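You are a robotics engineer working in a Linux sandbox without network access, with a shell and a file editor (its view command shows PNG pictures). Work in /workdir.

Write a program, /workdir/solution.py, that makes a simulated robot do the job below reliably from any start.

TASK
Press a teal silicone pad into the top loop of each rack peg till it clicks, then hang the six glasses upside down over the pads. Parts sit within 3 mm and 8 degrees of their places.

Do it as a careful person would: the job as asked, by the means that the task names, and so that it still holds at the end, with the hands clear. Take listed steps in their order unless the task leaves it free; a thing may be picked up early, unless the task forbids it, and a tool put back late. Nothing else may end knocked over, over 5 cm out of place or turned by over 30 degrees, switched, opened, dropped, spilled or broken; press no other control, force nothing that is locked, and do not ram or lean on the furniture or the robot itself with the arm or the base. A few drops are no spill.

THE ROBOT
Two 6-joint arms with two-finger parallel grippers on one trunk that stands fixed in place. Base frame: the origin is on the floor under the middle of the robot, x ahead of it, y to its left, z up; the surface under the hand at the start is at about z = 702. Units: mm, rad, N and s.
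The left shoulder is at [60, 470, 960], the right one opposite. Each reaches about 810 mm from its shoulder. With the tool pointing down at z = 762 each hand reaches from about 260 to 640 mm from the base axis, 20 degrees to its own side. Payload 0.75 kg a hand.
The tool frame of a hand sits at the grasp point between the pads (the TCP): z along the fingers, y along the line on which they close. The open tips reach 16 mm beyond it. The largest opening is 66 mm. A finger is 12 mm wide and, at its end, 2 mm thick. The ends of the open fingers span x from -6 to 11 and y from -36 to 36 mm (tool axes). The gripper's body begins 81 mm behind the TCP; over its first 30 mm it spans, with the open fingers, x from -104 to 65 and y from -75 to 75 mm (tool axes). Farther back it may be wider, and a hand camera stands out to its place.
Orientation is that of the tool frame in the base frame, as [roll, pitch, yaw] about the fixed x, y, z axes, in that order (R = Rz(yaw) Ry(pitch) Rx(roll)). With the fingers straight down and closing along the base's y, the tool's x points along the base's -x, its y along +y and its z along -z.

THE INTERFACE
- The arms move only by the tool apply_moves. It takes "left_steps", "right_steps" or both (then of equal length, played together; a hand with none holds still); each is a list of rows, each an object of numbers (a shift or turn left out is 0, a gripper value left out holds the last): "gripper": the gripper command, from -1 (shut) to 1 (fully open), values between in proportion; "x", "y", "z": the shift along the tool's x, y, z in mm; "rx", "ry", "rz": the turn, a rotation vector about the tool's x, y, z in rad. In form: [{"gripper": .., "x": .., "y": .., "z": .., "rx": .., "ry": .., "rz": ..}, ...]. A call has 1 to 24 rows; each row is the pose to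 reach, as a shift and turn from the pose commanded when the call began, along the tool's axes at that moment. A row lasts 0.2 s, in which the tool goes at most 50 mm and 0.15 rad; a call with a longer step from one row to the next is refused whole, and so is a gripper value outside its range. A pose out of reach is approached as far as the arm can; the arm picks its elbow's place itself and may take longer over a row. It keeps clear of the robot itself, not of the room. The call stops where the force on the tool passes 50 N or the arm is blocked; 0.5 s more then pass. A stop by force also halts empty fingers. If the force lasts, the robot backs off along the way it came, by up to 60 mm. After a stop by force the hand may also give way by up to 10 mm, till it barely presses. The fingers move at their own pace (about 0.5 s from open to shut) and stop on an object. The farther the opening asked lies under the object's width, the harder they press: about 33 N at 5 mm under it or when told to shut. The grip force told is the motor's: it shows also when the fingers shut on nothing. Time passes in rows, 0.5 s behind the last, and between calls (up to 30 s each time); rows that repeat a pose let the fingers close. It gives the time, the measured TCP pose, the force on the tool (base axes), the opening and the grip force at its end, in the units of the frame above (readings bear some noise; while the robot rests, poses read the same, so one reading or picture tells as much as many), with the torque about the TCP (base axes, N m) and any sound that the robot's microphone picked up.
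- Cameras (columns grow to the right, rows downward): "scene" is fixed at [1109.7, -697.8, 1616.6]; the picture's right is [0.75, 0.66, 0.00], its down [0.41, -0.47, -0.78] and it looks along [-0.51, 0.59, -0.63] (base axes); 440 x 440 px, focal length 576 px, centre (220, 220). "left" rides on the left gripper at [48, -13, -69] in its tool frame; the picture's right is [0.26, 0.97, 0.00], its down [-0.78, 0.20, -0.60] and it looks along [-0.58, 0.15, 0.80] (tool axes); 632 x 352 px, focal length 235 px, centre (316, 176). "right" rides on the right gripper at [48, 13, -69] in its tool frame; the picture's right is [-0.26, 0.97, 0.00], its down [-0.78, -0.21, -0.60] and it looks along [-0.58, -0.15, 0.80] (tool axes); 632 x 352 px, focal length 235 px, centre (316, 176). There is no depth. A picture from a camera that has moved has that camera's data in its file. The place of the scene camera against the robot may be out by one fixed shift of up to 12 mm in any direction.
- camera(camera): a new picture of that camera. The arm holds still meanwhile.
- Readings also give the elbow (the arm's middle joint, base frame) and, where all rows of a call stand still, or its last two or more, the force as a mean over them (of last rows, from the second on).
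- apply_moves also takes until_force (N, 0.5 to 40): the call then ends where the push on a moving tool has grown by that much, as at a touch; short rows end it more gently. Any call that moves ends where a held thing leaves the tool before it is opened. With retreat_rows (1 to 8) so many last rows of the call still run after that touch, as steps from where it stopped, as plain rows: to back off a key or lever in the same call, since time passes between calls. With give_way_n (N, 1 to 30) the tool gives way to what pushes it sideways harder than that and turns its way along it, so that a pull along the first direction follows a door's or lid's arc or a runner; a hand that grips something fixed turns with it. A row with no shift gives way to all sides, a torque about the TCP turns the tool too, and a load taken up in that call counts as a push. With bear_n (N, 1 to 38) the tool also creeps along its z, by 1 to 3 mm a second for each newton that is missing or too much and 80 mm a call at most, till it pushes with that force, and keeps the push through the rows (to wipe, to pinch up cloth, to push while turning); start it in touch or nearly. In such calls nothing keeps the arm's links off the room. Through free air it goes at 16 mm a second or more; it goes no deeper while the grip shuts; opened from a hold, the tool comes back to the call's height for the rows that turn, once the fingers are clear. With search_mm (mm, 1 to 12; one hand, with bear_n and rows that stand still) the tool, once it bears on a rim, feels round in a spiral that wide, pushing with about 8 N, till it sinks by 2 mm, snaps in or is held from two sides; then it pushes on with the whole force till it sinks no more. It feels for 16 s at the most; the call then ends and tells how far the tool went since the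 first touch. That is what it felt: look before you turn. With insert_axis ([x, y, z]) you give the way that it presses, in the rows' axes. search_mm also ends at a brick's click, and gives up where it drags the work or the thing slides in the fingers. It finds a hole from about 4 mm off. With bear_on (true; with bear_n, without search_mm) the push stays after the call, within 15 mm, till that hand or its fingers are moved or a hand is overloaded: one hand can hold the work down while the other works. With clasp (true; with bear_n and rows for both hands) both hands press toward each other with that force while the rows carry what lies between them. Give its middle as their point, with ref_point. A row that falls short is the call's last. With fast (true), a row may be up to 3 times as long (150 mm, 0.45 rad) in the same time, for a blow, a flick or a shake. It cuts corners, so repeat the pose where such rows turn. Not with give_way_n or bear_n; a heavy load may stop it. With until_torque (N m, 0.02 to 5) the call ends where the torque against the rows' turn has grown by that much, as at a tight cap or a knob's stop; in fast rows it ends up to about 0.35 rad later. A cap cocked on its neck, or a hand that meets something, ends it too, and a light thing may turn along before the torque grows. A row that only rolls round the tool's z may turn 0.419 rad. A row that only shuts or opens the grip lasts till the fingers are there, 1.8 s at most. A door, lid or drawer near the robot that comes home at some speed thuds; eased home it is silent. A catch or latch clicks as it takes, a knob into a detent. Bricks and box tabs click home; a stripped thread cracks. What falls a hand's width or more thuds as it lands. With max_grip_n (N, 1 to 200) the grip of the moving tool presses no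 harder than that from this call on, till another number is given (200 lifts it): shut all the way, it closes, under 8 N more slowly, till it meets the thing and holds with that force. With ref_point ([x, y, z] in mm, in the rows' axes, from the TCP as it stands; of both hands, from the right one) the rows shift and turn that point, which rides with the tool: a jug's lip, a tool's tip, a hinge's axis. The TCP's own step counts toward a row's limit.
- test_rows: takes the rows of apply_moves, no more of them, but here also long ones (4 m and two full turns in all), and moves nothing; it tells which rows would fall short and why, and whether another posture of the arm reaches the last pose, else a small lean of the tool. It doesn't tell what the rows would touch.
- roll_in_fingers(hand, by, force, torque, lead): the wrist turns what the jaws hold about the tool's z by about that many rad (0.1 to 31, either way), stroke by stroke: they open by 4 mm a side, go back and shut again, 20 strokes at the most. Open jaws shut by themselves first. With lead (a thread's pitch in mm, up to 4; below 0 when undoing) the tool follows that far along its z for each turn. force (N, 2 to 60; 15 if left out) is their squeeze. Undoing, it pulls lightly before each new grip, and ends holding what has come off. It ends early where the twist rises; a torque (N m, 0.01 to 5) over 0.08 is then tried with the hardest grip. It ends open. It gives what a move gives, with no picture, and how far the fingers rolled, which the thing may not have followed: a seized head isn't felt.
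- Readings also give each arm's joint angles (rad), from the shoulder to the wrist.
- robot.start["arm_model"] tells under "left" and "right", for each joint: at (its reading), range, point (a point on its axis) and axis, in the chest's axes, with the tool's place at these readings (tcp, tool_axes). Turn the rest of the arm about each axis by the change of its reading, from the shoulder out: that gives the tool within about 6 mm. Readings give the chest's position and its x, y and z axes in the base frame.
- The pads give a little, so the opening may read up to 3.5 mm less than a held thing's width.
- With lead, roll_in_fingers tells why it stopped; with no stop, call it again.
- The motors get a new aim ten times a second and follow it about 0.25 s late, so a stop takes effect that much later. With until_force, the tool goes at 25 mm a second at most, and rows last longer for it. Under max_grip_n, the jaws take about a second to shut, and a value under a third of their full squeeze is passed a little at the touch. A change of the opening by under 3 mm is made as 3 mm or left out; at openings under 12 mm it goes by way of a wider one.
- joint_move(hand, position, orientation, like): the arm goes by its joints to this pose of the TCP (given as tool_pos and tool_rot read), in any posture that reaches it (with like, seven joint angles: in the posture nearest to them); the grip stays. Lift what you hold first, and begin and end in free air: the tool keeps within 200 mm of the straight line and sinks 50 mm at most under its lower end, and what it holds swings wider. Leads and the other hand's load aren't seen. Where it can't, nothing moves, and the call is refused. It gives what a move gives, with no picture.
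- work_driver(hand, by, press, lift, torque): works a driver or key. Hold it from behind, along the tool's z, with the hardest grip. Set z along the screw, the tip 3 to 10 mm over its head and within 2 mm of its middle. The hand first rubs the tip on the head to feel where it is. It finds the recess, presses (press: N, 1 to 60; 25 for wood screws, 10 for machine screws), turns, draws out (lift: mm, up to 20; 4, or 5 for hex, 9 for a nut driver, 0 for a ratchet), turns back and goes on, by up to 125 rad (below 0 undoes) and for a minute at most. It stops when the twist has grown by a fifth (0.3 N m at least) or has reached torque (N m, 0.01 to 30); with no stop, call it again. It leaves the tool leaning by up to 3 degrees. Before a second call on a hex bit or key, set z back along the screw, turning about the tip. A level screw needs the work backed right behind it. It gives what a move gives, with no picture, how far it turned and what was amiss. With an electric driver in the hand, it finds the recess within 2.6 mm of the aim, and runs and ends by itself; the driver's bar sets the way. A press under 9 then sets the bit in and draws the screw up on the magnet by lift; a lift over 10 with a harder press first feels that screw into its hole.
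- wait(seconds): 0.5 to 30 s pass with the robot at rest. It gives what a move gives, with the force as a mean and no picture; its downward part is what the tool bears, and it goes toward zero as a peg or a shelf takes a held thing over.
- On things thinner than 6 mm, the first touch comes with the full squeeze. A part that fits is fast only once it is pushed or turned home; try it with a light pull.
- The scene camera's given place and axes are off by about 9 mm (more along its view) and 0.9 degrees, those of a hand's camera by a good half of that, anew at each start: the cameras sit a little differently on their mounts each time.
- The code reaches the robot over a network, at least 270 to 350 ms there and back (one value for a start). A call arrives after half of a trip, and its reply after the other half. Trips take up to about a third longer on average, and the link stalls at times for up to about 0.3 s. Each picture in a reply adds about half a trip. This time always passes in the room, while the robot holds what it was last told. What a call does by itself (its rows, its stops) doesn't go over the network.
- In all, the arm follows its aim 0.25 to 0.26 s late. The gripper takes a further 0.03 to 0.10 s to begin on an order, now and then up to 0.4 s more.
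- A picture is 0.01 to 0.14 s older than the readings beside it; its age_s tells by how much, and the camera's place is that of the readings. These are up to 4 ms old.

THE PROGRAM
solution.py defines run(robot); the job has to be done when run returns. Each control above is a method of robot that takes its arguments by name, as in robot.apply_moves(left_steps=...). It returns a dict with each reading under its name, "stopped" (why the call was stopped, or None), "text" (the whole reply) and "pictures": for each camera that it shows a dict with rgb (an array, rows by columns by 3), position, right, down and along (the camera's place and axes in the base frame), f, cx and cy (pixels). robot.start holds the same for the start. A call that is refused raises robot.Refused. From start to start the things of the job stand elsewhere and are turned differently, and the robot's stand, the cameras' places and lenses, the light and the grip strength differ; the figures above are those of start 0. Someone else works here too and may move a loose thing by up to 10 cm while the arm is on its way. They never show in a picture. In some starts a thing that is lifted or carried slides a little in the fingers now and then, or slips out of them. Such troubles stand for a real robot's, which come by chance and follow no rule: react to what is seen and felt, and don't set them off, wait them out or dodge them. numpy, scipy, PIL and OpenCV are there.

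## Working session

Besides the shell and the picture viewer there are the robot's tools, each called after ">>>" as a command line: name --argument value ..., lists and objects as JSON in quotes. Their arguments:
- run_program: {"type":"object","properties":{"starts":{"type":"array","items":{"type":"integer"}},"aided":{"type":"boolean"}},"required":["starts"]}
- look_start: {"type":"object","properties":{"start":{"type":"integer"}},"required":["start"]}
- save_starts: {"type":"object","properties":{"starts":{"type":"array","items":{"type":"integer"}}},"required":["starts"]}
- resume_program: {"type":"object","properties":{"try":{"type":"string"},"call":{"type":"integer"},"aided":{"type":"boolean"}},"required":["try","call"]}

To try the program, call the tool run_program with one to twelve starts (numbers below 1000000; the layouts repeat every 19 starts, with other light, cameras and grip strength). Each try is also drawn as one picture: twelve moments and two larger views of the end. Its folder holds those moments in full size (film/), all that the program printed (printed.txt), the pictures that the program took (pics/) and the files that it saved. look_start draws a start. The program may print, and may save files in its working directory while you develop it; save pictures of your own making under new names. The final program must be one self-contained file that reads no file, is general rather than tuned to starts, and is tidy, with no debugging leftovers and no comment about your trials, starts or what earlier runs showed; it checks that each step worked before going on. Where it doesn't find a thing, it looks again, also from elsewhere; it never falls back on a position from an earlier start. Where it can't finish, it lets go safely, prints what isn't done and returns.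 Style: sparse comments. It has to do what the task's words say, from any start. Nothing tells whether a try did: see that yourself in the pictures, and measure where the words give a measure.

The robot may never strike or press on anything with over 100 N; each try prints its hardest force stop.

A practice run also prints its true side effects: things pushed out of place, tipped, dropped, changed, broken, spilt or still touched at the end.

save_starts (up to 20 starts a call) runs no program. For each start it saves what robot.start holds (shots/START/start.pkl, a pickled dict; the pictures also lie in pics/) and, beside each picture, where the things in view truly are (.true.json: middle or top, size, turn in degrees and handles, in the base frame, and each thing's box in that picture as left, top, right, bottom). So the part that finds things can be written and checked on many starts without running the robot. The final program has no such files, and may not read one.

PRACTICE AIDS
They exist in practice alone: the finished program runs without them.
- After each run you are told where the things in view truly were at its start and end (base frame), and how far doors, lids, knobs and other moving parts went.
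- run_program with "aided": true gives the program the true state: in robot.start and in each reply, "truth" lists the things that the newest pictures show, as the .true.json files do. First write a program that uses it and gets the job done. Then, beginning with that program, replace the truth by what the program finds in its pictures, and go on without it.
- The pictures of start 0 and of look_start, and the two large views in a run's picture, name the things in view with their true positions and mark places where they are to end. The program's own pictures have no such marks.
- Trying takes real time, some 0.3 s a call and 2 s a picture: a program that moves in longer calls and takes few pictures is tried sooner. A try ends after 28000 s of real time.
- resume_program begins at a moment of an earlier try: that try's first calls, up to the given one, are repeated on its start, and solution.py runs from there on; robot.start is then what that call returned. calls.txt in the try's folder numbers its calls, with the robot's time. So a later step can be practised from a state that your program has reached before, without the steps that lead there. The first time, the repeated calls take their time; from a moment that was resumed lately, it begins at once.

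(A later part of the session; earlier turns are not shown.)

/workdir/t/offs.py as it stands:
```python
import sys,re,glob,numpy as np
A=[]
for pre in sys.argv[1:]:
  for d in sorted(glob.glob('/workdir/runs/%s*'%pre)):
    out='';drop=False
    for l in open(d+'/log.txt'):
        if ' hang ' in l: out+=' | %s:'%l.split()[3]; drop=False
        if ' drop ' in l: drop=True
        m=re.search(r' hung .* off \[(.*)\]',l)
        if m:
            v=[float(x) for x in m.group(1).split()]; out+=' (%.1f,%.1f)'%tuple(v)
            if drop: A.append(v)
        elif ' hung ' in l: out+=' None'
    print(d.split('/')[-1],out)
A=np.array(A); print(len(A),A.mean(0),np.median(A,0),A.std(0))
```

```bash
cd /workdir; ./F 062; python t/offs.py 062
```

```text
== 062_start0
178 395 slide: off 388.62 [575.29 19.12] 5.13
196 437 slide: off 7.92 [383.11 -228.27] -28.11
279 596 FAILED a pad has moved
360 753 FAILED a pad doesn't sit in its loop
402 836 FAILED a pad lies where no hand can get at it
449 930 FAILED a pad wasn't found
494 1015 FAILED a pad wasn't found
534 1094 FAILED a pad lies where no hand can get at it
581 1188 FAILED a pad wasn't found
626 1272 FAILED a pad wasn't found
632 1285 slide: off 384.58 [385.26 -229.72] -27.45
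647 1322 slide: off 9.62 [569.71 19.23] 7.36
651 1330 END []
== 062_start14
131 284 FAILED a pad has moved
228 501 slide: off 384.16 [570.99 15.74] 5.58
242 537 slide: off 12.41 [379.37 -227.22] -27.67
334 720 FAILED a pad doesn't sit in its loop
380 811 ! stopped in row 6 (right hand): the force on the tool passed its limit at 50 N 
381 813 FAILED the right arm was stopped in row 6 (right hand): the force on the tool passed its limit at 50 N 
426 906 FAILED a pad isn't where it was seen
447 954 FAILED a pad lies where no hand can get at it
492 1047 FAILED a pad lies where no hand can get at it
520 1101 FAILED a pad lies where no hand can get at it
562 1190 FAILED a pad doesn't sit right between the fingers
569 1206 slide: off 373.54 [386.34 -217.68] -28.15
583 1242 slide: off 4.75 [571.36 14.44] 6.9
587 1251 END []
== 062_start17
198 448 slide: off 392.48 [547.82 22.48] 15.04
214 488 slide: off 16.3 [371.5 -221.84] -24.39
280 617 FAILED a pad doesn't sit in its loop
337 724 ! stopped in row 2 (right hand): the force on the tool passed its limit at 50 N 
338 727 FAILED the right arm was stopped in row 2 (right hand): the force on the tool passed its limit at 50 N 
398 850 ! stopped in row 3 (right hand): the force on the tool passed its limit at 50 N 
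399 853 FAILED the right arm was stopped in row 3 (right hand): the force on the tool passed its limit at 50 N 
443 940 FAILED a pad lies where no hand can get at it
500 1051 ! stopped in row 4 (right hand): the force on the tool passed its limit at 50 N 
501 1053 FAILED the right arm was stopped in row 4 (right hand): the force on the tool passed its limit at 50 N 
569 1186 ! stopped in row 4 (right hand): the force on the tool passed its limit at 50 N 
570 1189 FAILED the right arm was stopped in row 4 (right hand): the force on the tool passed its limit at 50 N 
631 1313 ! stopped in row 3 (right hand): the force on the tool passed its limit at 50 N 
632 1316 FAILED the right arm was stopped in row 3 (right hand): the force on the tool passed its limit at 50 N 
639 1335 slide: off 361.03 [390.92 -213.63] -18.91
654 1373 slide: off 5.12 [546.13 19.95] 16.37
658 1382 END []
062_start0 
062_start14 
062_start17 
0 nan nan nan/workdir/t/offs.py:15: RuntimeWarning: Mean of empty slice.
  A=np.array(A); print(len(A),A.mean(0),np.median(A,0),A.std(0))
numpy/_core/_methods.py:144: RuntimeWarning: invalid value encountered in scalar divide
  ret = ret.dtype.type(ret / rcount)
numpy/_core/fromnumeric.py:3860: RuntimeWarning: Mean of empty slice.
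  return _methods._mean(a, axis=axis, dtype=dtype,
numpy/_core/_methods.py:222: RuntimeWarning: Degrees of freedom <= 0 for slice
  ret = _var(a, axis=axis, dtype=dtype, out=out, ddof=ddof,
numpy/_core/_methods.py:180: RuntimeWarning: invalid value encountered in divide
  arrmean = um.true_divide(arrmean, div, out=arrmean,
numpy/_core/_methods.py:214: RuntimeWarning: invalid value encountered in scalar divide
  ret = ret.dtype.type(ret / rcount)
```

```bash
cd /workdir && wc -l src/*.py && cat src/i_pads.py && cat src/z_run.py
```

```text
  127 src/a_geometry.py
  177 src/b_arm.py
  129 src/c_image.py
  191 src/d_rack.py
   65 src/e_pad.py
  103 src/f_glass.py
   49 src/g_room.py
  227 src/h_cell.py
  193 src/i_pads.py
  109 src/j_slide.py
  234 src/k_glasses.py
   66 src/z_run.py
 1670 total
# ---- Setting things aside

def in_the_way(way, spots, margin):
    gaps = off_rack(way, spots)
    return gaps.min(0) < np.minimum(margin, gaps[0] - 1)


def pad_can_stay(way, spots, margin=0):
    gaps = off_rack(way, spots)
    return (gaps.min(0) > 45 + margin) & (gaps[-1] > 60 + margin) & (nearest(spots, SHOULDER["right"]) < 575 - margin)


def free_spots(cell):
    """Spots on the strip of table next to the robot, well in from its edges."""
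    spots = grid(np.arange(258, 420, 11), np.arange(-601, 600, 11), [cell.table])
    x, y, _ = spots.T
    spots = spots[(x > 172 + 0.23 * np.abs(y)) & (x < 490 + 0.3 * y) & (place(inv(cell.way[0]), spots)[:, 1] < 420)]
    return spots[(nearest(spots, cell.pads) > 62) & (nearest(spots, cell.glasses) > 120)]


def pad_places(cell, arm):
    """Spots for a held pad, each with the tool poses that set it down as near upright as can be."""
    spots = free_spots(cell)
    spots = spots[pad_can_stay(cell.rack[None], spots, 15)]
    lasting = pad_can_stay(cell.way[np.argmin(apart(cell.way, cell.rack)):], spots, 15)
    tilt = np.ceil((angle_between(arm.pad[:3, 2], -Z) - 55 * DEG) / (np.pi / 2)) * np.pi / 2
    for spot in spots[np.argsort(spots[:, 0] + 0.5 * np.abs(spots[:, 1] + 200) - 1000 * lasting)]:
        pads = resting_pad(cell, spot, SPINS, -tilt * np.sign(arm.pad[0, 2]))
        if tilt:
            next_grips = cap_grips(cell, pads[0], heading_of(pads[:, :3, 2]), STEEP)
            pads = pads[(cell.room(arm, next_grips, 52) > 10) & (arm.leeway(next_grips) > 0.25)]
        if len(pads):
            yield spot + cell.size * PAD_HEIGHT * Z, pads @ inv(arm.pad)


def glass_places(cell, arm):
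    spots = free_spots(cell)
    spots = spots[off_rack(cell.way, spots).min(0) > 100]
    stance = shift(cell.size * GLASS_HEIGHT * Z) @ turn(0, np.pi) if arm is cell.right else np.eye(4)
    for spot in spots[np.argsort(nearest(spots, arm.tool[:3, 3]))]:
        yield spot, shift(spot) @ turn(2, SPINS) @ stance @ inv(arm.glass)


def set_aside(cell, arm):
    """Sets what the hand holds on a free spot next to the robot, off the rack's way."""
    places, things = (glass_places, cell.glasses) if arm.pad is None else (pad_places, cell.pads)
    width = np.clip(arm.width + 17, 30, OPEN)
    for spot, tools in places(cell, arm):
        tool = cell.choose_low(arm, tools, width)
        if tool is not None:
            LOG('aside', spot, 'lean', angle_between(tool[:3, 2], -Z) / DEG)
            cell.travel(arm, shift(60 * Z) @ tool)
            with arm.dip():
                arm.line(shift(6 * Z) @ tool, speed=70)
                arm.line(shift(-1.5 * Z) @ tool, speed=15)
                arm.release(width)
            return things.append(spot)
    raise Failed("there is no free place on the table")


# ---- Handling pads. One that has fallen over is righted by quarter turns, from one steep lean to the other.

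STEEP = 41 * DEG


def resting_pad(cell, spot, heading, tilt):
    height = cell.table + cell.size * np.interp(abs(tilt), (0, np.pi / 2, np.pi), (10, 16.75, 6))
    return shift([*spot[:2], height]) @ turn(2, heading) @ turn(1, tilt) @ shift(6 * cell.size * Z)


def find_pad(cell, view, spot):
    """The pose of a pad on the table, upright, on its edge or upside down, and how well it fits."""
    def fit(heading, tilt, spread=(0.002, 0.002, 0.002, 4, 4, 0.3)):
        return fit_pad(view, resting_pad(cell, spot, heading, tilt), spread, cell.size)

    seen, quality = fit(0, 0)
    if quality < 0.6:
        return max((fit(heading, np.pi / 2, (0.3, 0.002, 0.002, 0.3, 4, 4)) for heading in SPINS[::9]),
                   key=lambda f: f[1])
    return fit(0, np.pi) if shows_plug(view, seen, cell.size) else (seen, quality)


def cap_grips(cell, pad, spin, lean):
    middle = np.maximum(place(pad, -6 * cell.size * Z), (-np.inf, -np.inf, cell.table + 8))
    return shift(middle) @ turn(2, spin) @ turn(1, np.pi + lean) @ shift(3 * Z - TIP)


def pad_grip(cell, pad):
    """The arm and the tool pose that take a pad across its cap."""
    spins = SPINS[::2] if abs(pad[2, 2]) > 0.5 else heading_of(pad[:3, 2]) + np.array([0, np.pi])
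    leans = [0, STEEP] + ([15 * DEG, -15 * DEG, 30 * DEG] if pad[2, 2] > 0.5 else [])
    tools = cap_grips(cell, pad, *grid(spins, leans).T)
    for arm in (cell.right, cell.left):
        grip = cell.choose_low(arm, tools, 52, 50 * angle_between(tools[:, :3, 2], -pad[:3, 2]))
        if grip is not None:
            return arm, grip
    raise Failed("a pad lies where no hand can get at it")


def check_pad(cell, arm, view):
    seen, quality = fit_pad(view, arm.tool @ arm.pad, (0.002, 0.002, 0.002, 2.5, 0.7, 1.5), cell.size)
    LOG('  held', untwist(inv(arm.tool @ arm.pad) @ seen)[3:], quality, arm.width)
    KEEP('held', view=view, seen=seen, size=cell.size)
    if quality < 0.5 or arm.width < 20:
        raise Failed("a pad doesn't sit right between the fingers")
    arm.pad = inv(arm.tool) @ seen


def take_pad(cell, index):
    """Lifts a loose pad. Returns the arm that holds it."""
    pad = resting_pad(cell, cell.pads.pop(index), 0, 0)
    for _ in range(4):
        arm, grip = pad_grip(cell, pad)
        cell.travel(arm, shift(60 * Z) @ grip, width=52)
        view, expected = arm.look(), pad
        spots = [spot for spot in cell.spot_loose_pads([view]) if nearest(spot, cell.pads) > 20] or [pad[:3, 3]]
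        pad, quality = find_pad(cell, view, spots[np.argmin(nearest(spots, pad[:3, 3]))])
        moved = (pad - expected)[:3, 3]
        LOG('pad', arm.side, pad[:3, 3], moved, quality, 'lean', angle_between(grip[:3, 2], -Z) / DEG, pad[:3, 2] if pad[2, 2] < 0.5 else '')
        KEEP('pad', view=view, seen=pad, size=cell.size)
        if quality > 0.6 and norm(moved) < 12 and angle_between(pad[:3, 2], expected[:3, 2]) < 8 * DEG:
            break
    else:
        raise Failed("a pad isn't where it was seen")
    grip = shift(moved) @ grip
    with arm.dip():
        arm.line(shift(25 * Z) @ grip, shift(1.5 * Z) @ grip, speed=70)
        arm.settle(grip, (0.9, 1.8, 0.9))
        view = arm.look()
        seen, quality = fit_pad(view, pad, (0.002, 0.002, 0.002, 1.5, 1.5, 1), cell.size)
        LOG('  between', (seen - pad)[:3, 3], quality)
        KEEP('between', view=view, seen=seen, size=cell.size)
        if quality < 0.5 or norm((seen - pad)[:3, 3]) > 5:
            raise Failed("a pad has moved")
        held = inv(arm.tool) @ seen
        arm.pad = frame_along(unit(held[:3, 2] * [1, abs(pad[2, 2]), 1]), held[:3, 3] * [1, 0, 1])
        arm.grip(0)
        LOG('  gripped', arm.width)
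    check_pad(cell, arm, arm.look())
    return arm


def click_in(cell, seated):
    """One go at pressing the pad in the right hand into this pose on the rack. Tells whether it clicked."""
    arm = cell.right
    arm.line(shift(14 * Z) @ cell.rack @ seated @ inv(arm.pad), speed=60)
    view = arm.look()
    check_pad(cell, arm, view)
    tool = cell.sight_rack(arm, view) @ seated @ inv(arm.pad)
    KEEP('press', view=view, rack=tool @ arm.pad @ inv(seated), size=cell.size)
    arm.settle(shift(9.5 * Z) @ tool, (0.6, 0.6, 1.5))
    arm.heard = ""
    arm.line(shift(3 * Z) @ tool, speed=12, loaded=True)
    for force in (5, 12, 19, 26, 33, 39):
        if "snap" not in arm.heard and arm.tool[2, 3] > tool[2, 3] - 4:
            arm.push(tool, -force * Z)
            LOG('   push', force, (place(arm.tool, TIP) - place(tool, TIP)), arm.force, arm.width)
    arm.push(arm.tool, -2 * Z)
    return "snap" in arm.heard


def press_pad(cell, peg):
    """Presses the pad in the right hand into a peg's loop till it clicks."""
    arm = cell.right
    tool = cell.choose_low(arm, cell.rack @ shift(cell.seat(peg)) @ turn(2, SPINS) @ inv(arm.pad), 46)
    if tool is None:
        raise Failed("a peg is out of reach")
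    seated = inv(cell.rack) @ tool @ arm.pad
    LOG('press', peg)
    cell.travel(arm, shift(60 * Z) @ tool)
    with arm.dip():
        if not any(click_in(cell, seated @ shift(nudge * X)) for nudge in (0, 0, 1.5, -1.5)):
            raise Failed("a pad doesn't click in")
        arm.release(46)
    view = arm.look()
    cell.sight_rack(arm, view)
    seen, quality = fit_pad(view, cell.rack @ seated, (0.01, 0.01, 0.01, 3, 3, 3), cell.size)
    LOG('  seated', untwist(inv(cell.rack @ seated) @ seen)[3:], quality)
    TRUE('silicone', seen[:3, 3] - 7.9 * Z)
    if quality < 0.5 or norm(seen[:3, 3] - place(cell.rack, cell.seat(peg))) > 6:
        raise Failed("a pad doesn't sit in its loop")
    cell.padded.add(peg)


def fit_next_pad(cell, failures):
    if not cell.pads:
        raise Failed("a pad wasn't found")
    arm = take_pad(cell, failures % len(cell.pads))
    if arm is cell.right and angle_between(arm.pad[:3, 2], -Z) < 20 * DEG:
        press_pad(cell, min(set(range(6)) - cell.padded))
    else:
        set_aside(cell, arm)
    return len(cell.padded) == 6
# ---- The job

def empty_hands(cell, keep_glass=False):
    for arm in cell.arms.values():
        if arm.width < 1.2:
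            arm.pad = arm.glass = None
        if arm.pad is not None or arm.glass is not None and not (keep_glass and arm is cell.right):
            set_aside(cell, arm)


def recover(cell):
    near = cell.arms[cell.at_work or "right"].tool[:3, 3]
    empty_hands(cell, keep_glass=True)
    with suppress(Failed):
        cell.seek_rack()
    cell.survey(near=near)


def persist(cell, step):
    """Repeats a step till it reports the end. After a failure the table is looked over anew."""
    failures = 0
    for _ in range(40):
        SAVE(cell, step.__name__)
        try:
            if failures:
                recover(cell)
            if step(cell, failures):
                return
            failures = 0
        except Failed as reason:
            LOG('FAILED', reason)
            failures += 1
            if failures > 6:
                raise
    raise Failed("the work doesn't come to an end")


def fill_rack(cell):
    views = cell.calibrate()
    LOG(gauge(cell))
    cell.survey(views)
    for step in (clear_way, bring_rack, fit_next_pad, hang_next_glass):
        persist(cell, step)


def park(cell):
    for arm in cell.arms.values():
        cell.travel(arm, rest_pose(arm))


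def run(robot):
    cell = Cell(robot)
    for stage in (fill_rack, empty_hands, lambda cell: persist(cell, return_rack), park):
        try:
            stage(cell)
        except Failed as reason:
            print("Gave up a step:", reason)
    LOG('END', np.array(list(cell.hung.values())))
    FINAL()
    missing = {"pads aren't in": 6 - len(cell.padded), "glasses aren't hung": 6 - len(cell.hung),
               "glasses may hang off the middle of their pads": sum(off > 3 for off in cell.hung.values())}
    for what, count in missing.items():
        if count:
            print(f"Not done: {count} {what}")
    if cell.way is not None and norm((cell.way[0] - cell.rack)[:2, 3]) > 45:
        print("Not done: the rack isn't back in its place")
```

```bash
cd /workdir && cat src/e_pad.py && cat src/h_cell.py
```

```text
# ---- Pads: the origin is the middle of the cap's top, z points away from the plug

PAD_HEIGHT, SEATED = 16.0, 12.0


def teal(rgb):
    r, g, b = blur(balanced(rgb), 0.7).transpose(2, 0, 1)
    return (np.minimum(g, b + 0.1 * g) - r - np.maximum(b - g, 0)) / (g + 18)


def pad_points(size):
    return size * np.vstack([ring(15.9, -1.2, 48), ring(16.75, -2.2, 48), ring(16.75, -10.8, 48), ring(9.3, -16, 24)])


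def spot_pads(view, table, size):
    """Places of teal patches if they lay on the table, and their areas as shares of a whole pad's."""
    rgb, camera, _ = view
    mask = cv2.morphologyEx(np.uint8(teal(rgb) > 0.28), cv2.MORPH_OPEN, np.ones((2, 2), np.uint8), anchor=(0, 0))
    labels, count = ndimage.label(cv2.morphologyEx(mask, cv2.MORPH_CLOSE, np.ones((5, 5), np.uint8)))
    found = []
    for patch in (np.argwhere((labels == k + 1))[:, ::-1] + 1 for k in range(count)):
        spot = on_level(camera, patch.mean(0), table + PAD_HEIGHT * size)
        if len(patch) < 25 or norm(spot - camera[:3, 3]) > 800:
            continue
        for _ in range(3):
            m = cv2.moments(cv2.convexHull(np.float32(project(camera, spot + pad_points(size)))))
            drift = patch.mean(0) - np.array([m["m10"], m["m01"]]) / m["m00"]
            spot = on_level(camera, project(camera, spot) + drift, spot[2])
        if len(patch) > 0.3 * m["m00"]:
            found.append((spot, len(patch) / m["m00"]))
    return found


def fit_pad(view, guess, spread, size):
    """Fits a pad's outline. Returns its pose and the share of the unhidden outline that fits."""
    rgb, camera, hidden = view
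    colour, points, spread = teal(rgb), pad_points(size), np.asarray(spread, float)
    inside = np.float32(np.where(hidden, 0, np.clip((colour - 0.28) * 8, -1, 1)))
    core = np.vstack([ring(r * size, h * size, 16) for r in (8, 15) for h in (-1.5, -8.5)])
    step = search([lambda d, s=s: sample(blur(inside, s), project(camera, place(guess @ twist(d), core))).mean(1)
                   - 0.003 * norm(d / spread) ** 2 for s in (6, 4, 2)], spread, 500)
    redness = np.maximum(balanced(rgb) @ np.float32([1.2, -0.6, -0.6]) + 150, 0) + 250 * np.clip(0.36 - colour, 0, 0.26)
    for reach in (10, 6, 3, 2):
        pixels = project(camera, place(guess @ twist(step), points))
        hull = cv2.convexHull(np.float32(pixels), returnPoints=False)[:, 0]
        pixels = pixels[hull]
        normals = unit(unit(np.roll(pixels, -1, 0) - pixels) + unit(pixels - np.roll(pixels, 1, 0)))[:, ::-1] * [1, -1]
        clear = in_view(pixels, 5) & (sample(np.float32(hidden), pixels[None])[0] < 0.5)
        found, seen = rising_edges(redness, pixels, normals, reach)
        use = found & clear

        def misfit(d):
            gaps = ((project(camera, place(guess @ twist(d), points[hull])) - seen) * normals).sum(1)
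            return np.r_[gaps[use], d / spread]

        fit = least_squares(misfit, step, loss="soft_l1", f_scale=reach / 4, x_scale=spread, ftol=1e-4)
        step = fit.x
    return guess @ twist(step), (np.abs(fit.fun[:-6]) < 1.2).sum() / max(clear.sum(), 15)


def shows_plug(view, pad, size):
    """Whether rings show in what should be a pad's smooth top."""
    rings = size * np.array([ring(r, -3, 48) for r in np.arange(6, 14.1, 0.5)])
    shades = sample(np.log(grey(view.rgb) + 5), project(inv(pad) @ view.camera, rings)).reshape(-1, 8, 6).mean(2)
    return np.median(np.abs(shades[2:] - shades[:-2]).max(0)) > 0.075
# ---- The work cell: what stands where, and how the arms get about in it

SPINS = np.arange(-180, 180, 5) * DEG


def view_poses(arm, eye, target):
    """Tool poses with the camera at eye and the target in the part of the picture that the fingers leave free."""
    return frame_along(unit(np.subtract(target, eye)), eye) @ turn(2, SPINS) @ turn(0, -0.34) @ inv(arm.eye)


def off_rack(racks, spots):
    """How far spots on the table lie outside the rack's base."""
    return norm(np.maximum(np.abs(place(inv(racks), spots)[..., :2]) - (55, 100), 0)) - 32


def nearest(spots, others):
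    """For each spot, the level distance to the nearest of the others."""
    gaps = np.asarray(spots)[..., None, :2] - np.reshape(others, (-1, 3))[:, :2]
    return norm(gaps).min(-1, initial=1e3)


def opens_up(gaps, path, slope, enough):
    """Whether a gap is wide enough all along a path; it may narrow toward both ends."""
    wanted = np.minimum(gaps[0] + slope * norm(path - path[0]), gaps[-1] + slope * norm(path - path[-1]))
    return (gaps > np.minimum(wanted - 15 * slope, enough)).all()


def rest_pose(arm):
    s = MIRROR[arm.side]
    return pose(aim(s * 20 * DEG, 80 * DEG), (330, -s * 380, 1080))


class Cell:
    def __init__(self, robot):
        self.arms = {side: Arm(robot, side) for side in SIDES}
        self.left, self.right = self.arms.values()
        self.estimate = Estimate(self.arms)
        self.pads, self.glasses = [], []
        self.padded, self.hung = set(), {}  # pegs with a pad; pegs with a glass, and by how much it is off
        self.at_work = self.way = None
        self.drift = np.array([0.8, 0.2, 0])  # what makes up for a glass's shift as the fingers let go of it

    rack = property(lambda self: self.estimate.rack)
    table = property(lambda self: self.estimate.table)
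    size = property(lambda self: self.estimate.size)

    def seat(self, peg):
        """The middle of a seated pad's top, in the rack's frame."""
        return self.size * (LOOPS[peg] + SEATED * Z)

    def hanging(self, peg):
        return shift(self.seat(peg) + self.size * GLASS_BASE * Z) @ turn(0, np.pi)

    def obstacles(self, arm, but=None):
        pad, glass = pad_points(self.size)[:48:6], self.size * GLASS_POINTS
        fixed = [self.size * RACK_POINTS] + [self.seat(peg) + pad for peg in self.padded]
        fixed += [place(self.hanging(peg), glass) for peg in self.hung if peg != but]
        other = self.left if arm is self.right else self.right
        hand = [hand_corners(other.width)] + ([] if other.glass is None else [place(other.glass, glass)])
        stays_at = rest_pose(other) if self.at_work == other.side else other.tool
        return np.vstack([place(self.rack, np.vstack(fixed)), place(stays_at, np.vstack(hand))]
                         + [spot + pad for spot in self.pads] + [spot + glass for spot in self.glasses])

    def room(self, arm, tools, width=OPEN, points=None):
        """The clearance at each of these poses; minus infinity out of reach."""
        room, reached = np.full(len(tools), -np.inf), arm.leeway(tools) > 0.03
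        if reached.any():
            points = self.obstacles(arm) if points is None else points
            room[reached] = clearance(arm, arm.inverse(tools[reached]), points, self.table, width)
        return room

    def choose(self, arm, tools, room, cost=0, least=3, plenty=25):
        """The index of the pose that is clear, easy on the joints and near the arm's posture, or None."""
        turning = np.nan_to_num(np.abs(arm.inverse(tools) - arm.q)[:, 3:].sum(1))
        merit = np.minimum(room, plenty) + 60 * np.minimum(arm.leeway(tools), 0.35) - 1.5 * turning - cost
        return int(np.argmax(np.where(room >= least, merit, -np.inf))) if room.max() >= least else None

    def choose_low(self, arm, tools, width, cost=0):
        """The best of these poses that can also be come at from straight above, or None."""
        room = np.minimum(self.room(arm, tools, width), self.room(arm, shift(60 * Z) @ tools, width))
        best = self.choose(arm, tools, room, cost)
        return None if best is None else tools[best]

    def travel(self, arm, tool, width=None):
        """Goes to a pose, over a detour where the direct way isn't clear."""
        if self.at_work not in (arm.side, None):
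            idle, self.at_work = self.arms[self.at_work], None
            self.travel(idle, rest_pose(idle))
        self.at_work = arm.side
        ends, points, random = np.array([arm.tool, tool]), self.obstacles(arm), np.random.default_rng(1)
        goal, width = arm.inverse(tool), width if arm.pad is None and arm.glass is None else None
        if np.isnan(goal).any():
            raise Failed(f"the {arm.side} arm can't reach")
        outline = np.vstack([hand_corners(OPEN)] + ([] if arm.glass is None else [place(arm.glass, GLASS_POINTS)]))
        for effort in np.linspace(0, 1, 300):
            level = ends[:, 2, 3].min() + random.uniform(0, 400 * effort ** 0.2)
            vias = arm.inverse(shift(np.outer(np.maximum(level - ends[:, 2, 3], 0), Z)) @ ends)
            vias = np.where(np.isnan(vias), [arm.q, goal], vias)
            vias += effort * random.random() * random.normal([0, -0.4, 0, 0, 0, 0], 0.5, (2, 6))
            stops = [arm.q, *np.clip(vias, LOWEST, HIGHEST), goal]
            path = np.vstack([np.linspace(a, b, 16) for a, b in zip(stops, stops[1:])])
            room = clearance(arm, path, points, self.table, max(arm.width, width or 0), arm.glass)
            tools = arm.forward(path)
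            tips, height = place(tools, TIP), place(tools, outline)[..., 2].min(1) - self.table
            if opens_up(room, tips, 0.2, max(30 - 43 * effort, 9)) and opens_up(height, tips[:, :2], 0.5, 130):
                LOG('   detour', effort) if effort > 0.3 else 0
                return arm.follow(arm.pace(path, 200 if arm.glass is None else 150), width=width)
        raise Failed(f"the {arm.side} arm finds no clear way")

    def view(self, arm, eye, target, roll=None):
        """A picture of the target from this place, or None where the hand can't go."""
        tools = view_poses(arm, eye, target)
        q = np.nan_to_num(arm.inverse(tools))
        cost = 5 * np.abs(q[:, 3]) + (0 if roll is None else 20 * np.abs(q[:, 5] - roll))
        best = self.choose(arm, tools, self.room(arm, tools), cost, least=20)
        if best is None:
            return None
        self.travel(arm, tools[best], width=OPEN)
        return arm.look()

    def sight_rack(self, arm, view, slid=3.0):
        """Updates the estimate. Returns the rack's pose, as this very picture has it if it shows enough."""
        self.estimate.loosen(slid)
        sighting = self.estimate.sight(arm, view.rgb, 60 if self.hung else 27)
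        if sighting is None:
            return self.rack
        self.estimate.absorb([sighting])
        return arm.camera @ inv(pose(sighting[2], self.size * sighting[2][:3, 3]))

    def find_rack_by_pads(self, view):
        """Hung glasses hide the rack's wires, but the pads show through them."""
        colour = np.float32(teal(view.rgb) > 0.15)
        discs = [np.vstack([self.seat(peg) + ring(radius, 0, 8) for peg in self.padded]) for radius in (10, 24)]

        def score(steps, sigma):
            cameras = inv(self.rack @ twist(steps)) @ view.camera
            return np.subtract(*[sample(blur(colour, sigma), project(cameras, disc)).mean(1) for disc in discs])

        step = search([lambda d, s=s: score(d, s) for s in (10, 10, 8, 6, 4, 3, 3)], (0, 0, 0.2, 35, 35, 0), 6000)
        LOG('  by pads', step * [57, 57, 57, 1, 1, 1], score(step[None], 2))
        KEEP('bypads', view=view, rack=self.rack @ twist(step), size=self.size)
        if score(step[None], 2)[0] < 0.45:
            return False
        self.estimate.put(self.rack @ twist(step))
        self.sight_rack(self.right, view)
        return True

    def seek_rack(self):
        for eye in ((-130, -90, 430), (-230, -130, 426), (-160, -250, 446), (-200, 0, 400))[not self.hung:]:
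            middle = self.rack[:3, 3]
            view = self.view(self.right, np.maximum(middle + eye, (280, -400, 0)), middle + 100 * Z, roll=0)
            if view and (self.find_rack_by_pads(view) if self.hung else self.estimate.find_rack(self.right, view.rgb)):
                TRUE('glass rack', self.rack[:3, 3] + 114.5 * Z)
                return
        raise Failed("the rack wasn't found")

    def fit_camera(self, arm):
        best = 0
        for x, y in ((330, 330), (400, 470), (300, 200)):
            spot = np.array([x, -MIRROR[arm.side] * y, 1000])
            arm.swing(pose(aim(heading_of(spot - SHOULDER[arm.side]), 115 * DEG), spot))
            widths, pictures = zip(*[(arm.grip(width), arm.look().rgb) for width in (26, 46, OPEN)])
            eye, quality = fit_eye(arm.side, pictures, widths)
            LOG('eye', arm.side, untwist(inv(nominal_eye(arm.side)) @ eye) * [1000, 1000, 1000, 1, 1, 1], quality)
            if quality > best:
                best, arm.eye, self.estimate.eyes[arm.side] = quality, eye, eye
            if best > 0.7:
                break
        arm.swing(rest_pose(arm))

    def calibrate(self):
        """Looks at the rack from many postures, which fixes its pose and the arms' errors. Returns the views."""
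        estimate, sightings, views = self.estimate, [], []
        for arm in self.arms.values():
            self.fit_camera(arm)
        self.seek_rack()
        prior = estimate.mean.copy(), estimate.cov + np.diag(np.r_[100, 100, 0, 1, np.zeros(37)] ** 2)
        for arm in (self.right, self.left):
            for bearing, away, up, roll in ((0, 260, 400, 0), (-35, 230, 330, 0), (-10, 260, 290, 0),
                                            (0, 130, 400, 1.5), (40, 260, 400, 1.5), (-30, 200, 400, 2.8),
                                            (30, 230, 370, -1.5), (0, 150, 400, -2.8)):
                middle = self.rack[:3, 3]
                way = heading_of(SHOULDER[arm.side] - middle) + MIRROR[arm.side] * bearing * DEG
                view = self.view(arm, middle + [away * np.cos(way), away * np.sin(way), up], middle + 100 * Z, roll)
                sighting = view and estimate.sight(arm, view.rgb, 50)
                if sighting:
                    sightings.append(sighting)
                    views.append((arm, arm.q, view))
                    estimate.absorb(sightings, prior)
            if sum(sighting[0] == arm.side for sighting in sightings) < 3:
                raise Failed(f"the {arm.side} camera doesn't make out the rack")
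        LOG('rack', estimate.mean[:3], estimate.mean[3] / DEG, self.size * 100, 'zero', estimate.mean[5:11] / DEG, estimate.mean[23:29] / DEG)
        return [view._replace(camera=arm.forward(q) @ arm.eye) for arm, q, view in views]

    def spot_loose_pads(self, views):
        seats, spots, found = place(self.rack, [self.seat(peg) for peg in range(6)]), [], []
        for view in views:
            eye = view.camera[:3, 3]
            spots += [spot for spot, share in spot_pads(view, self.table, self.size) if 0.45 < share < 1.35
                      and all(norm(np.cross(seats[peg] - eye, unit(spot - eye))) > 25 for peg in self.padded)]
        spots = np.reshape(spots, (-1, 3))
        while len(spots):
            gaps = norm(spots[:, None] - spots)
            gaps = gaps[np.argmax((gaps < 12).sum(1))]
            found.append(np.median(spots[gaps < 12], 0))
            spots = spots[gaps > 28]
        return found

    def spot_loose_glasses(self, views):
        found = spot_glasses(views, (200, -350), (900, 750), self.table, self.size)
        return [spot for spot, score in found if score > 0.32 and off_rack(self.rack, spot) > 22]

    def survey(self, views=(), near=(300, 0, 0)):
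        """Looks over the table from more and more places, till all loose pads and glasses are found."""
        views, wanted = list(views), (6 - len(self.padded), 6 - len(self.hung) - (self.right.glass is not None))
        targets = grid([270, 450, 650], [-430, -230, -30, 130, 320, 510], [self.table + 50])
        targets = targets[np.argsort(nearest(targets, near))]
        for group in [[]] + np.array_split(targets, 6):
            for target in group:
                arm = self.left if target[1] > 0 else self.right
                out = (target - SHOULDER[arm.side]) * [1, 1, 0]
                views += filter(None, [self.view(arm, target - unit(out) * max(norm(out) - 470, 0) + 340 * Z, target)])
            pads, glasses = self.spot_loose_pads(views), self.spot_loose_glasses(views) if views else []
            if len(pads) >= wanted[0] and len(glasses) >= wanted[1]:
                break
        self.pads, self.glasses = pads[:wanted[0]], glasses[:wanted[1]]
        LOG('survey', len(views), 'pads', np.reshape(pads, (-1, 3))[:, :2].round().tolist(), 'glasses', np.reshape(glasses, (-1, 3))[:, :2].round().tolist())
```

```bash
cd /workdir && cat src/a_geometry.py src/b_arm.py && cat debug.py
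```

```text
import itertools
from collections import namedtuple
from contextlib import contextmanager, suppress

import cv2
import numpy as np
from scipy import ndimage
from scipy.optimize import least_squares
from scipy.spatial import cKDTree
from scipy.spatial.transform import Rotation

DEG = np.pi / 180
X, Y, Z = np.eye(3)
SIDES = ("left", "right")


class Failed(Exception):
    pass


# ---- Geometry

def norm(v):
    return np.linalg.norm(v, axis=-1)


def unit(v):
    return np.asarray(v) / (norm(v)[..., None] + 1e-12)


def pose(rot=np.eye(3), at=(0, 0, 0)):
    rot, at = np.asarray(rot), np.asarray(at)
    out = np.zeros(np.broadcast_shapes(rot.shape[:-2], at.shape[:-1]) + (4, 4))
    out[..., :3, :3], out[..., :3, 3], out[..., 3, 3] = rot[..., :3, :3], at, 1
    return out


def shift(by):
    return pose(at=by)


def turn(axis, angle):
    out = np.zeros(np.shape(angle) + (4, 4))
    i, j = (axis + 1) % 3, (axis + 2) % 3
    out[..., axis, axis] = out[..., 3, 3] = 1
    out[..., i, i] = out[..., j, j] = np.cos(angle)
    out[..., j, i], out[..., i, j] = np.sin(angle), -np.sin(angle)
    return out


def inv(frame):
    back = np.swapaxes(frame[..., :3, :3], -1, -2)
    return pose(back, -(back @ frame[..., :3, 3:])[..., 0])


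def place(frame, points):
    points = np.asarray(points, float)
    moved = points @ np.swapaxes(frame[..., :3, :3], -1, -2)
    return moved + (frame[..., :3, 3] if points.ndim == 1 else frame[..., None, :3, 3])


def twist(step):
    return pose(Rotation.from_rotvec(step[..., :3]).as_matrix(), step[..., 3:6])


def untwist(frame):
    return np.concatenate([Rotation.from_matrix(frame[..., :3, :3]).as_rotvec(), frame[..., :3, 3]], -1)


def blend(a, b, share):
    return a @ twist(np.multiply.outer(share, untwist(inv(a) @ b)))


def aim(heading, dip, roll=0.0):
    """The tool points along heading, dip below the level; at roll 0 its camera is underneath."""
    return turn(2, heading) @ turn(1, np.pi / 2 + dip) @ turn(2, roll)


def frame_along(axis, at):
    side = unit(np.cross(Y if abs(axis[1]) < 0.9 else X, axis))
    return pose(np.c_[side, np.cross(axis, side), axis], at)


def heading_of(v):
    return np.arctan2(v[..., 1], v[..., 0])


def angle_between(a, b):
    return np.arccos(np.clip((unit(a) * unit(b)).sum(-1), -1, 1))


def ring(radius, height, count):
    t = np.arange(count) * 2 * np.pi / count
    return np.c_[radius * np.cos(t), radius * np.sin(t), np.full(count, height)]


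def grid(*axes):
    return np.stack(np.meshgrid(*axes, indexing="ij"), -1).reshape(-1, len(axes)).astype(float)


# ---- Kinematics

SHOULDER = {"left": np.array([60.0, 470, 960]), "right": np.array([60.0, -470, 960])}
MIRROR = {"left": -1, "right": 1}
UPPER_ARM, FOREARM, HAND = np.array([59.55, 0, 300]), 300.0, 199.7
LOWEST = np.array([-3.05, -1.815, 0.3, -3.05, 0.2, -3.05])
HIGHEST = np.array([3.05, 1.22, 3.1, 3.05, 2.199, 3.05])


def links(side, q):
    """Frames of the elbow, the wrist and the tool."""
    s, q = MIRROR[side], np.moveaxis(q, -1, 0)
    elbow = shift(SHOULDER[side]) @ turn(2, s * q[0]) @ turn(1, q[1]) @ shift(UPPER_ARM)
    wrist = elbow @ turn(1, q[2]) @ shift(FOREARM * Z)
    return elbow, wrist, wrist @ turn(2, s * q[3]) @ turn(1, q[4]) @ turn(2, s * q[5]) @ shift(HAND * Z)


def inverse(side, tool):
    """Joint angles with the elbow up; NaN out of reach."""
    s, upper, crook = MIRROR[side], norm(UPPER_ARM), np.arctan2(UPPER_ARM[0], UPPER_ARM[2])
    w = tool[..., :3, 3] - HAND * tool[..., :3, 2] - SHOULDER[side]
    cos = (norm(w) ** 2 - upper ** 2 - FOREARM ** 2) / (2 * upper * FOREARM)
    bend = np.arccos(np.where(np.abs(cos) <= 1, cos, np.nan))
    lift = np.arctan2(norm(w[..., :2]), w[..., 2]) - np.arctan2(FOREARM * np.sin(bend), upper + FOREARM * cos)
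    m = inv(turn(2, heading_of(w)) @ turn(1, lift + bend)) @ tool
    return np.stack([s * heading_of(w), lift - crook, bend + crook, s * np.arctan2(m[..., 1, 2], m[..., 0, 2]),
                     np.arccos(np.clip(m[..., 2, 2], -1, 1)), s * np.arctan2(m[..., 2, 1], -m[..., 2, 0])], -1)
# ---- Arms

OPEN = 66.0
TIP = np.array([2.8, 0, 16])
STIFFNESS = np.array([43, 265, 227, 78, 37, 10.4]) * 1e3


def nominal_eye(side):
    s = -MIRROR[side]
    u, _, v = np.linalg.svd([[0.256 * s, -0.7757, -0.5768], [0.967, 0.2054 * s, 0.1528 * s], [0, -0.5968, 0.8025]])
    return pose(u @ v, [48, -13.1 * s, -69.6 - 0.8 * s])


class Arm:
    """Moves in true coordinates: it allows for its mount, its joints' zero errors, their sag and their sticking."""

    def __init__(self, robot, side):
        self.robot, self.side = robot, side
        self.zero, self.mount, self.eye = np.zeros(6), np.eye(4), nominal_eye(side)
        self.lean, self.heard = np.zeros(6), ""
        self.pad = self.glass = None  # the pose of what it holds, in the tool's frame
        self.read(robot.start)
        self.goal = self.q

    def read(self, reply):
        told = np.delete(reply[self.side + "_joint angles"], 2)
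        tool = pose(Rotation.from_euler("xyz", reply[self.side + "_tool_rot"]).as_matrix(),
                    reply[self.side + "_tool_pos"])
        fine = inverse(self.side, pose(blend(tool, links(self.side, told)[2], 0.5), tool[:3, 3]))
        self.q = fine if np.abs(fine - told).max() < 0.02 else told
        self.width = reply[self.side + "_width"]
        self.force = np.array(reply[self.side + "_force"])
        self.stopped = reply.get("stopped")
        self.heard += str(reply.get("heard", ""))

    def forward(self, q):
        return self.mount @ links(self.side, q + self.zero)[2]

    def inverse(self, tool):
        return inverse(self.side, inv(self.mount) @ tool) - self.zero

    @property
    def tool(self):
        return self.forward(self.q)

    @property
    def camera(self):
        return self.tool @ self.eye

    def leeway(self, tools):
        """How far the joints stay from their limits at these poses; negative out of reach."""
        q = self.inverse(tools)
        return np.nan_to_num(np.minimum(q - LOWEST, HIGHEST - q).min(-1), nan=-1.0)

    def rates(self, q, point):
        """How a point of the tool moves with each joint."""
        return (place(self.forward(q + 1e-4 * np.eye(6)), point) - place(self.forward(q), point)) / 1e-4

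    def friction(self, q):
        """By how much each joint sticks, and by how much it sags."""
        reach = norm((links(self.side, q)[1][:3, 3] - SHOULDER[self.side])[:2])
        play = np.array([5.5, max(0.027 * reach - 2, 3), 6.5, 1, 1, 4.5])
        return play * 0.8e-3, np.array([0, 0.027 * reach + 2, 13, 0, 0, 0]) * 1e-3

    def follow(self, path, loaded=False, rest=2, width=None):
        """Plays joint angles as rows, counted from where the arm is or, if it is loaded, from its last goal."""
        path = list(path) + [path[-1]] * rest
        if not loaded:
            self.goal = self.q
        while path:
            origin = inv(links(self.side, self.goal + self.lean - self.friction(self.goal)[1])[2])
            rows, step = [], np.zeros(6)
            while path and len(rows) < 24 and norm(step[:3]) < 1.8:
                q = path.pop(0)
                play, sag = self.friction(q)
                self.lean, self.goal = np.clip(self.lean + play * (q - self.goal) / 0.002, -play, play), q
                step = untwist(origin @ links(self.side, q + self.lean - sag)[2])
                rows.append(dict(zip(("rx", "ry", "rz", "x", "y", "z"), step.tolist())))
            if width is not None:
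                rows[0]["gripper"] = float(2 * width / OPEN - 1)
            try:
                self.read(self.robot.apply_moves(**{self.side + "_steps": rows}))
            except self.robot.Refused as reason:
                self.stopped = f"refused: {reason}"
            if self.stopped:
                self.goal = self.q
                raise Failed(f"the {self.side} arm was {self.stopped}")

    def pace(self, dense, speed):
        """Rows along a finely sampled joint path, eased at both ends; speed in mm/s."""
        if not np.abs(np.diff(dense, axis=0)).max() < 0.6:
            raise Failed(f"the {self.side} arm can't reach")
        tools = self.forward(dense)
        steps = untwist(inv(tools[:-1]) @ tools[1:])
        along = np.r_[0, np.cumsum(np.maximum(norm(steps[:, 3:]), 340 * norm(steps[:, :3])) + 1e-6)]
        for count in itertools.count(1):
            rate = np.minimum(np.minimum(np.arange(1, count + 1), np.arange(count, 0, -1)) / 3, 1)
            if rate.sum() * speed * 0.2 >= along[-1]:
                at = np.cumsum(rate) / rate.sum() * along[-1]
                return np.stack([np.interp(at, along, joint) for joint in dense.T], -1)

    def line(self, *tools, speed=120, loaded=False, width=None):
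        stops = (self.forward(self.goal if loaded else self.q),) + tools
        dense = np.vstack([self.inverse(blend(a, b, np.linspace(0, 1, 16))) for a, b in zip(stops, tools)])
        self.follow(self.pace(dense, speed), loaded, width=width)

    def swing(self, tool):
        self.follow(self.pace(np.linspace(self.q, self.inverse(tool), 24), 200))

    def rise(self, by, speed=70):
        self.line(shift(by * Z) @ self.tool, speed=speed)

    @contextmanager
    def dip(self, way_out=Z):
        """Whatever happens meanwhile, the hand afterwards comes straight out again as far as it went in."""
        entry = self.tool
        try:
            yield
        finally:
            self.line(shift(max((entry - self.tool)[:3, 3] @ way_out, 0) * way_out) @ self.tool, speed=70)

    def settle(self, tool, within, part=shift(TIP)):
        """Brings a part of the tool to its place, within so much along its axes. The wrist, which sticks least,
        does the last bit."""
        target, ease = (tool @ part)[:3, 3], 1e-3 * np.array([0.25, 0.12, 0.2, 1, 1, 0.1])
        for slack in np.linspace(1, 2.2, 13):
            now = self.tool @ part
            miss = target - now[:3, 3]
            if norm(miss @ now[:3, :3] / within) < slack:
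                break
            if norm(miss) > 4 or norm(untwist(inv(self.tool) @ tool)[:3]) > 1.5 * DEG:
                self.line(tool, speed=40)
            else:
                rates = self.rates(self.q, part[:3, 3]) * ease[:, None]
                self.follow([self.q + ease * (rates @ np.linalg.solve(rates.T @ rates + 2e-4 * np.eye(3), miss))])
        LOG('    settle', round((slack - 1) * 10), miss @ now[:3, :3]) if slack > 1.65 else 0

    def lower(self, tool, beyond=16):
        """Goes down to a pose, and on till the load rests on something."""
        for depth in range(1, beyond, 2):
            self.line(shift(-depth * Z) @ tool, speed=15, loaded=True)
            if self.tool[2, 3] > tool[2, 3] - depth + 4:
                break

    def push(self, tool, force):
        """Winds up the soft joints so that the fingertips, held at this pose, press with this force."""
        q = self.inverse(tool)
        self.follow(self.pace(np.linspace(self.goal, q + self.rates(q, TIP) @ force / STIFFNESS, 8), 20), True)

    def drag(self, tools):
        """Leads a load along these poses, keeping ahead of it by as much as the soft joints give."""
        lead, most, path = 0, np.array([0.22] + [0.08] * 5), self.inverse(tools)
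        for part in np.array_split(path, -(-len(path) // 3)) + [path[-1:]] * 5:
            self.follow(self.pace(np.vstack([self.goal, np.clip(part + lead, LOWEST, HIGHEST)]), 45), True)
            lead = np.clip(self.goal - self.q, -most, most)
            LOG('  lag', (self.tool - self.forward(part[-1]))[:3, 3], 'lead', lead / DEG, self.width, self.force)
            if norm((self.tool - tools[-1])[:2, 3]) < 8:
                break

    def relax(self):
        with suppress(Failed):
            self.follow(self.pace(np.array([self.goal, self.q]), 100), True)

    def grip(self, width):
        self.follow([self.goal], True, 3, width)
        return self.width

    def release(self, width):
        self.pad = self.glass = None
        for _ in range(3):
            with suppress(Failed):
                if self.grip(width) > width - 0.7:
                    break

    def look(self):
        rgb = np.asarray(self.robot.camera(camera=self.side)["pictures"][self.side]["rgb"], np.uint8)
        return View(rgb, self.camera, finger_mask(self.eye, self.width))
import pickle as _pk, os as _os
np.set_printoptions(precision=2,suppress=True,linewidth=200)
_S=dict(n=0,t=0,last=None,robot=None,quiet=False)
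def LOG(*a):
    if _S['quiet']: return
    a=[round(float(v),2) if isinstance(v,(float,np.floating)) else v for v in a]
    if _S['robot'] is None: print(*a); return
    with open('log.txt','a') as f: print('%d %.0f'%(_S['n'],_S['t']),*a,file=f)
def KEEP(tag,**k):
    if _S['robot'] is None: return
    with open('keep.pkl','ab') as f: _pk.dump(dict({a:tuple(b) if isinstance(b,View) else b for a,b in k.items()},tag=tag,n=_S['n'],truth=things(),W=_S.get('W')),f)
def SAVE(cell,tag=''):
    robots={s:a.robot for s,a in cell.arms.items()}
    for a in cell.arms.values(): a.robot=None
    n=_S['n']; _pk.dump(dict(vars(cell),arms={s:vars(a) for s,a in cell.arms.items()},left=0,right=0,estimate={k:v for k,v in vars(cell.estimate).items() if k!='arms'},_W=_S.get('W')),open('state_%d.pkl'%n,'wb')); LOG('SAVED',n,tag)
    for s,a in cell.arms.items(): a.robot=robots[s]
def LOAD(robot,folder,n,cls=None):
    d=_pk.load(open('/workdir/runs/%s/state_%d.pkl'%(folder,n),'rb')); _S['n']=n; robot.start=robot.wait(seconds=.5); cell=(cls or Cell)(robot)
    for s,a in cell.arms.items(): vars(a).update(d['arms'][s],robot=robot); a.read(robot.start)
    vars(cell.estimate).update(d['estimate']); _S['W']=d['_W']
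    vars(cell).update({k:v for k,v in d.items() if k not in ('arms','left','right','estimate','_W')}); return cell
def gauge(cell):
    t=_S['robot'].start.get('truth')
    if not t: return
    t=[x for x in (t['things'] if isinstance(t,dict) else t) if x['name']=='glass rack'][0]; _S['W']=cell.rack@inv(pose(turn(2,(t['yaw']+90)*DEG),(*t['centre'][:2],t['foot_top_z'][0]))); LOG('gauge',_S['W'][:3,3],heading_of(_S['W'][:3,0])/DEG,'size',t['size'][0]/2.62)
def things(name=''):
    t=(_S['last'] or {}).get('truth') or []; t=t['things'] if isinstance(t,dict) else t
    return [x for x in t if name in x['name']]
def TRUE(name,near,tag=''):
    L=things(name)
    if L:
        W=_S.get('W',np.eye(4)); t=min(L,key=lambda t:norm(place(W,t['centre'])-near)); LOG('  true',tag,name,t['centre'],'est-true',near-place(W,t['centre']),'tilt',t['tilt'],'yaw',t.get('yaw')); return t
def kept(folder):
    out=[]
    with open(folder+'/keep.pkl','rb') as f:
        while True:
            try: out.append(_pk.load(f))
            except EOFError: return out
class Spy:
    def __init__(s,r): s._r=r; s.start=r.start; s.Refused=r.Refused; _S['robot']=s; _S['last']=r.start
    def __getattr__(s,k):
        def f(**kw):
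            _S['n']+=1; r=getattr(s._r,k)(**kw); _S['t']=r.get('time',_S['t'])
            if r.get('pictures'):
                _S['last']=r; _S['pads']=(_S.get('pads',[])+[t['centre'] for t in things('silicone') if t['centre'][2]>850])
            if k=='apply_moves' and _S.get('trace'):
                with open('trace.pkl','ab') as f: _pk.dump((_S['n'],kw,{a:b for a,b in r.items() if a not in('pictures','truth','text')}),f)
            if r.get('stopped') or r.get('heard'): LOG('  !',r.get('stopped'),r.get('heard'))
            for key in r:
                if 'reach' in key: LOG('  !',key,r[key])
            return r
        return f
if 'run' in globals():
    _run=run
    def run(robot): _run(Spy(robot))
VERBOSE=False
def draw(rgb,uv,box=None,k=2,gamma=.7,r=1.):
    x0,y0,x1,y1=box or (0,0,rgb.shape[1],rgb.shape[0])
    im=cv2.warpAffine((255*(rgb/255.)**gamma).astype(np.uint8),np.array([[k,0,(.5-x0)*k-.5],[0,k,(.5-y0)*k-.5]],float),(int((x1-x0)*k),int((y1-y0)*k)),flags=cv2.INTER_CUBIC)
    for U,c in zip(uv if isinstance(uv,list) else [uv],((255,0,0),(0,255,0),(0,120,255),(255,255,0))):
        for u in U.reshape(-1,2): cv2.circle(im,tuple(np.round(((u-[x0,y0]+.5)*k-.5)*16).clip(-99999,99999).astype(int).tolist()),int(16*r),c,-1,cv2.LINE_AA,4)
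    return im
def CHECK(peg,seen,off):
    G=things('embossed'); W=_S.get('W')
    if not G or W is None or not _S.get('pads'): return
    g=min(G,key=lambda t:norm((place(W,t['centre'])-seen[:3,3])[:2])); p=min(_S['pads'][::-1],key=lambda p:round(norm(np.subtract(p,g['centre'])[:2])/30))
    d=(W[:3,:3]@np.subtract(p,g['centre'])*[1,1,0])@seen[:3,:2]
    LOG('  TRUEOFF',peg,d,'err',None if off is None else off@seen[:3,:2]-d,'tilt',g['tilt'],'rack',[(*t['centre'][:2],t['yaw']) for t in things('glass rack')])
def FINAL():
    pass
```

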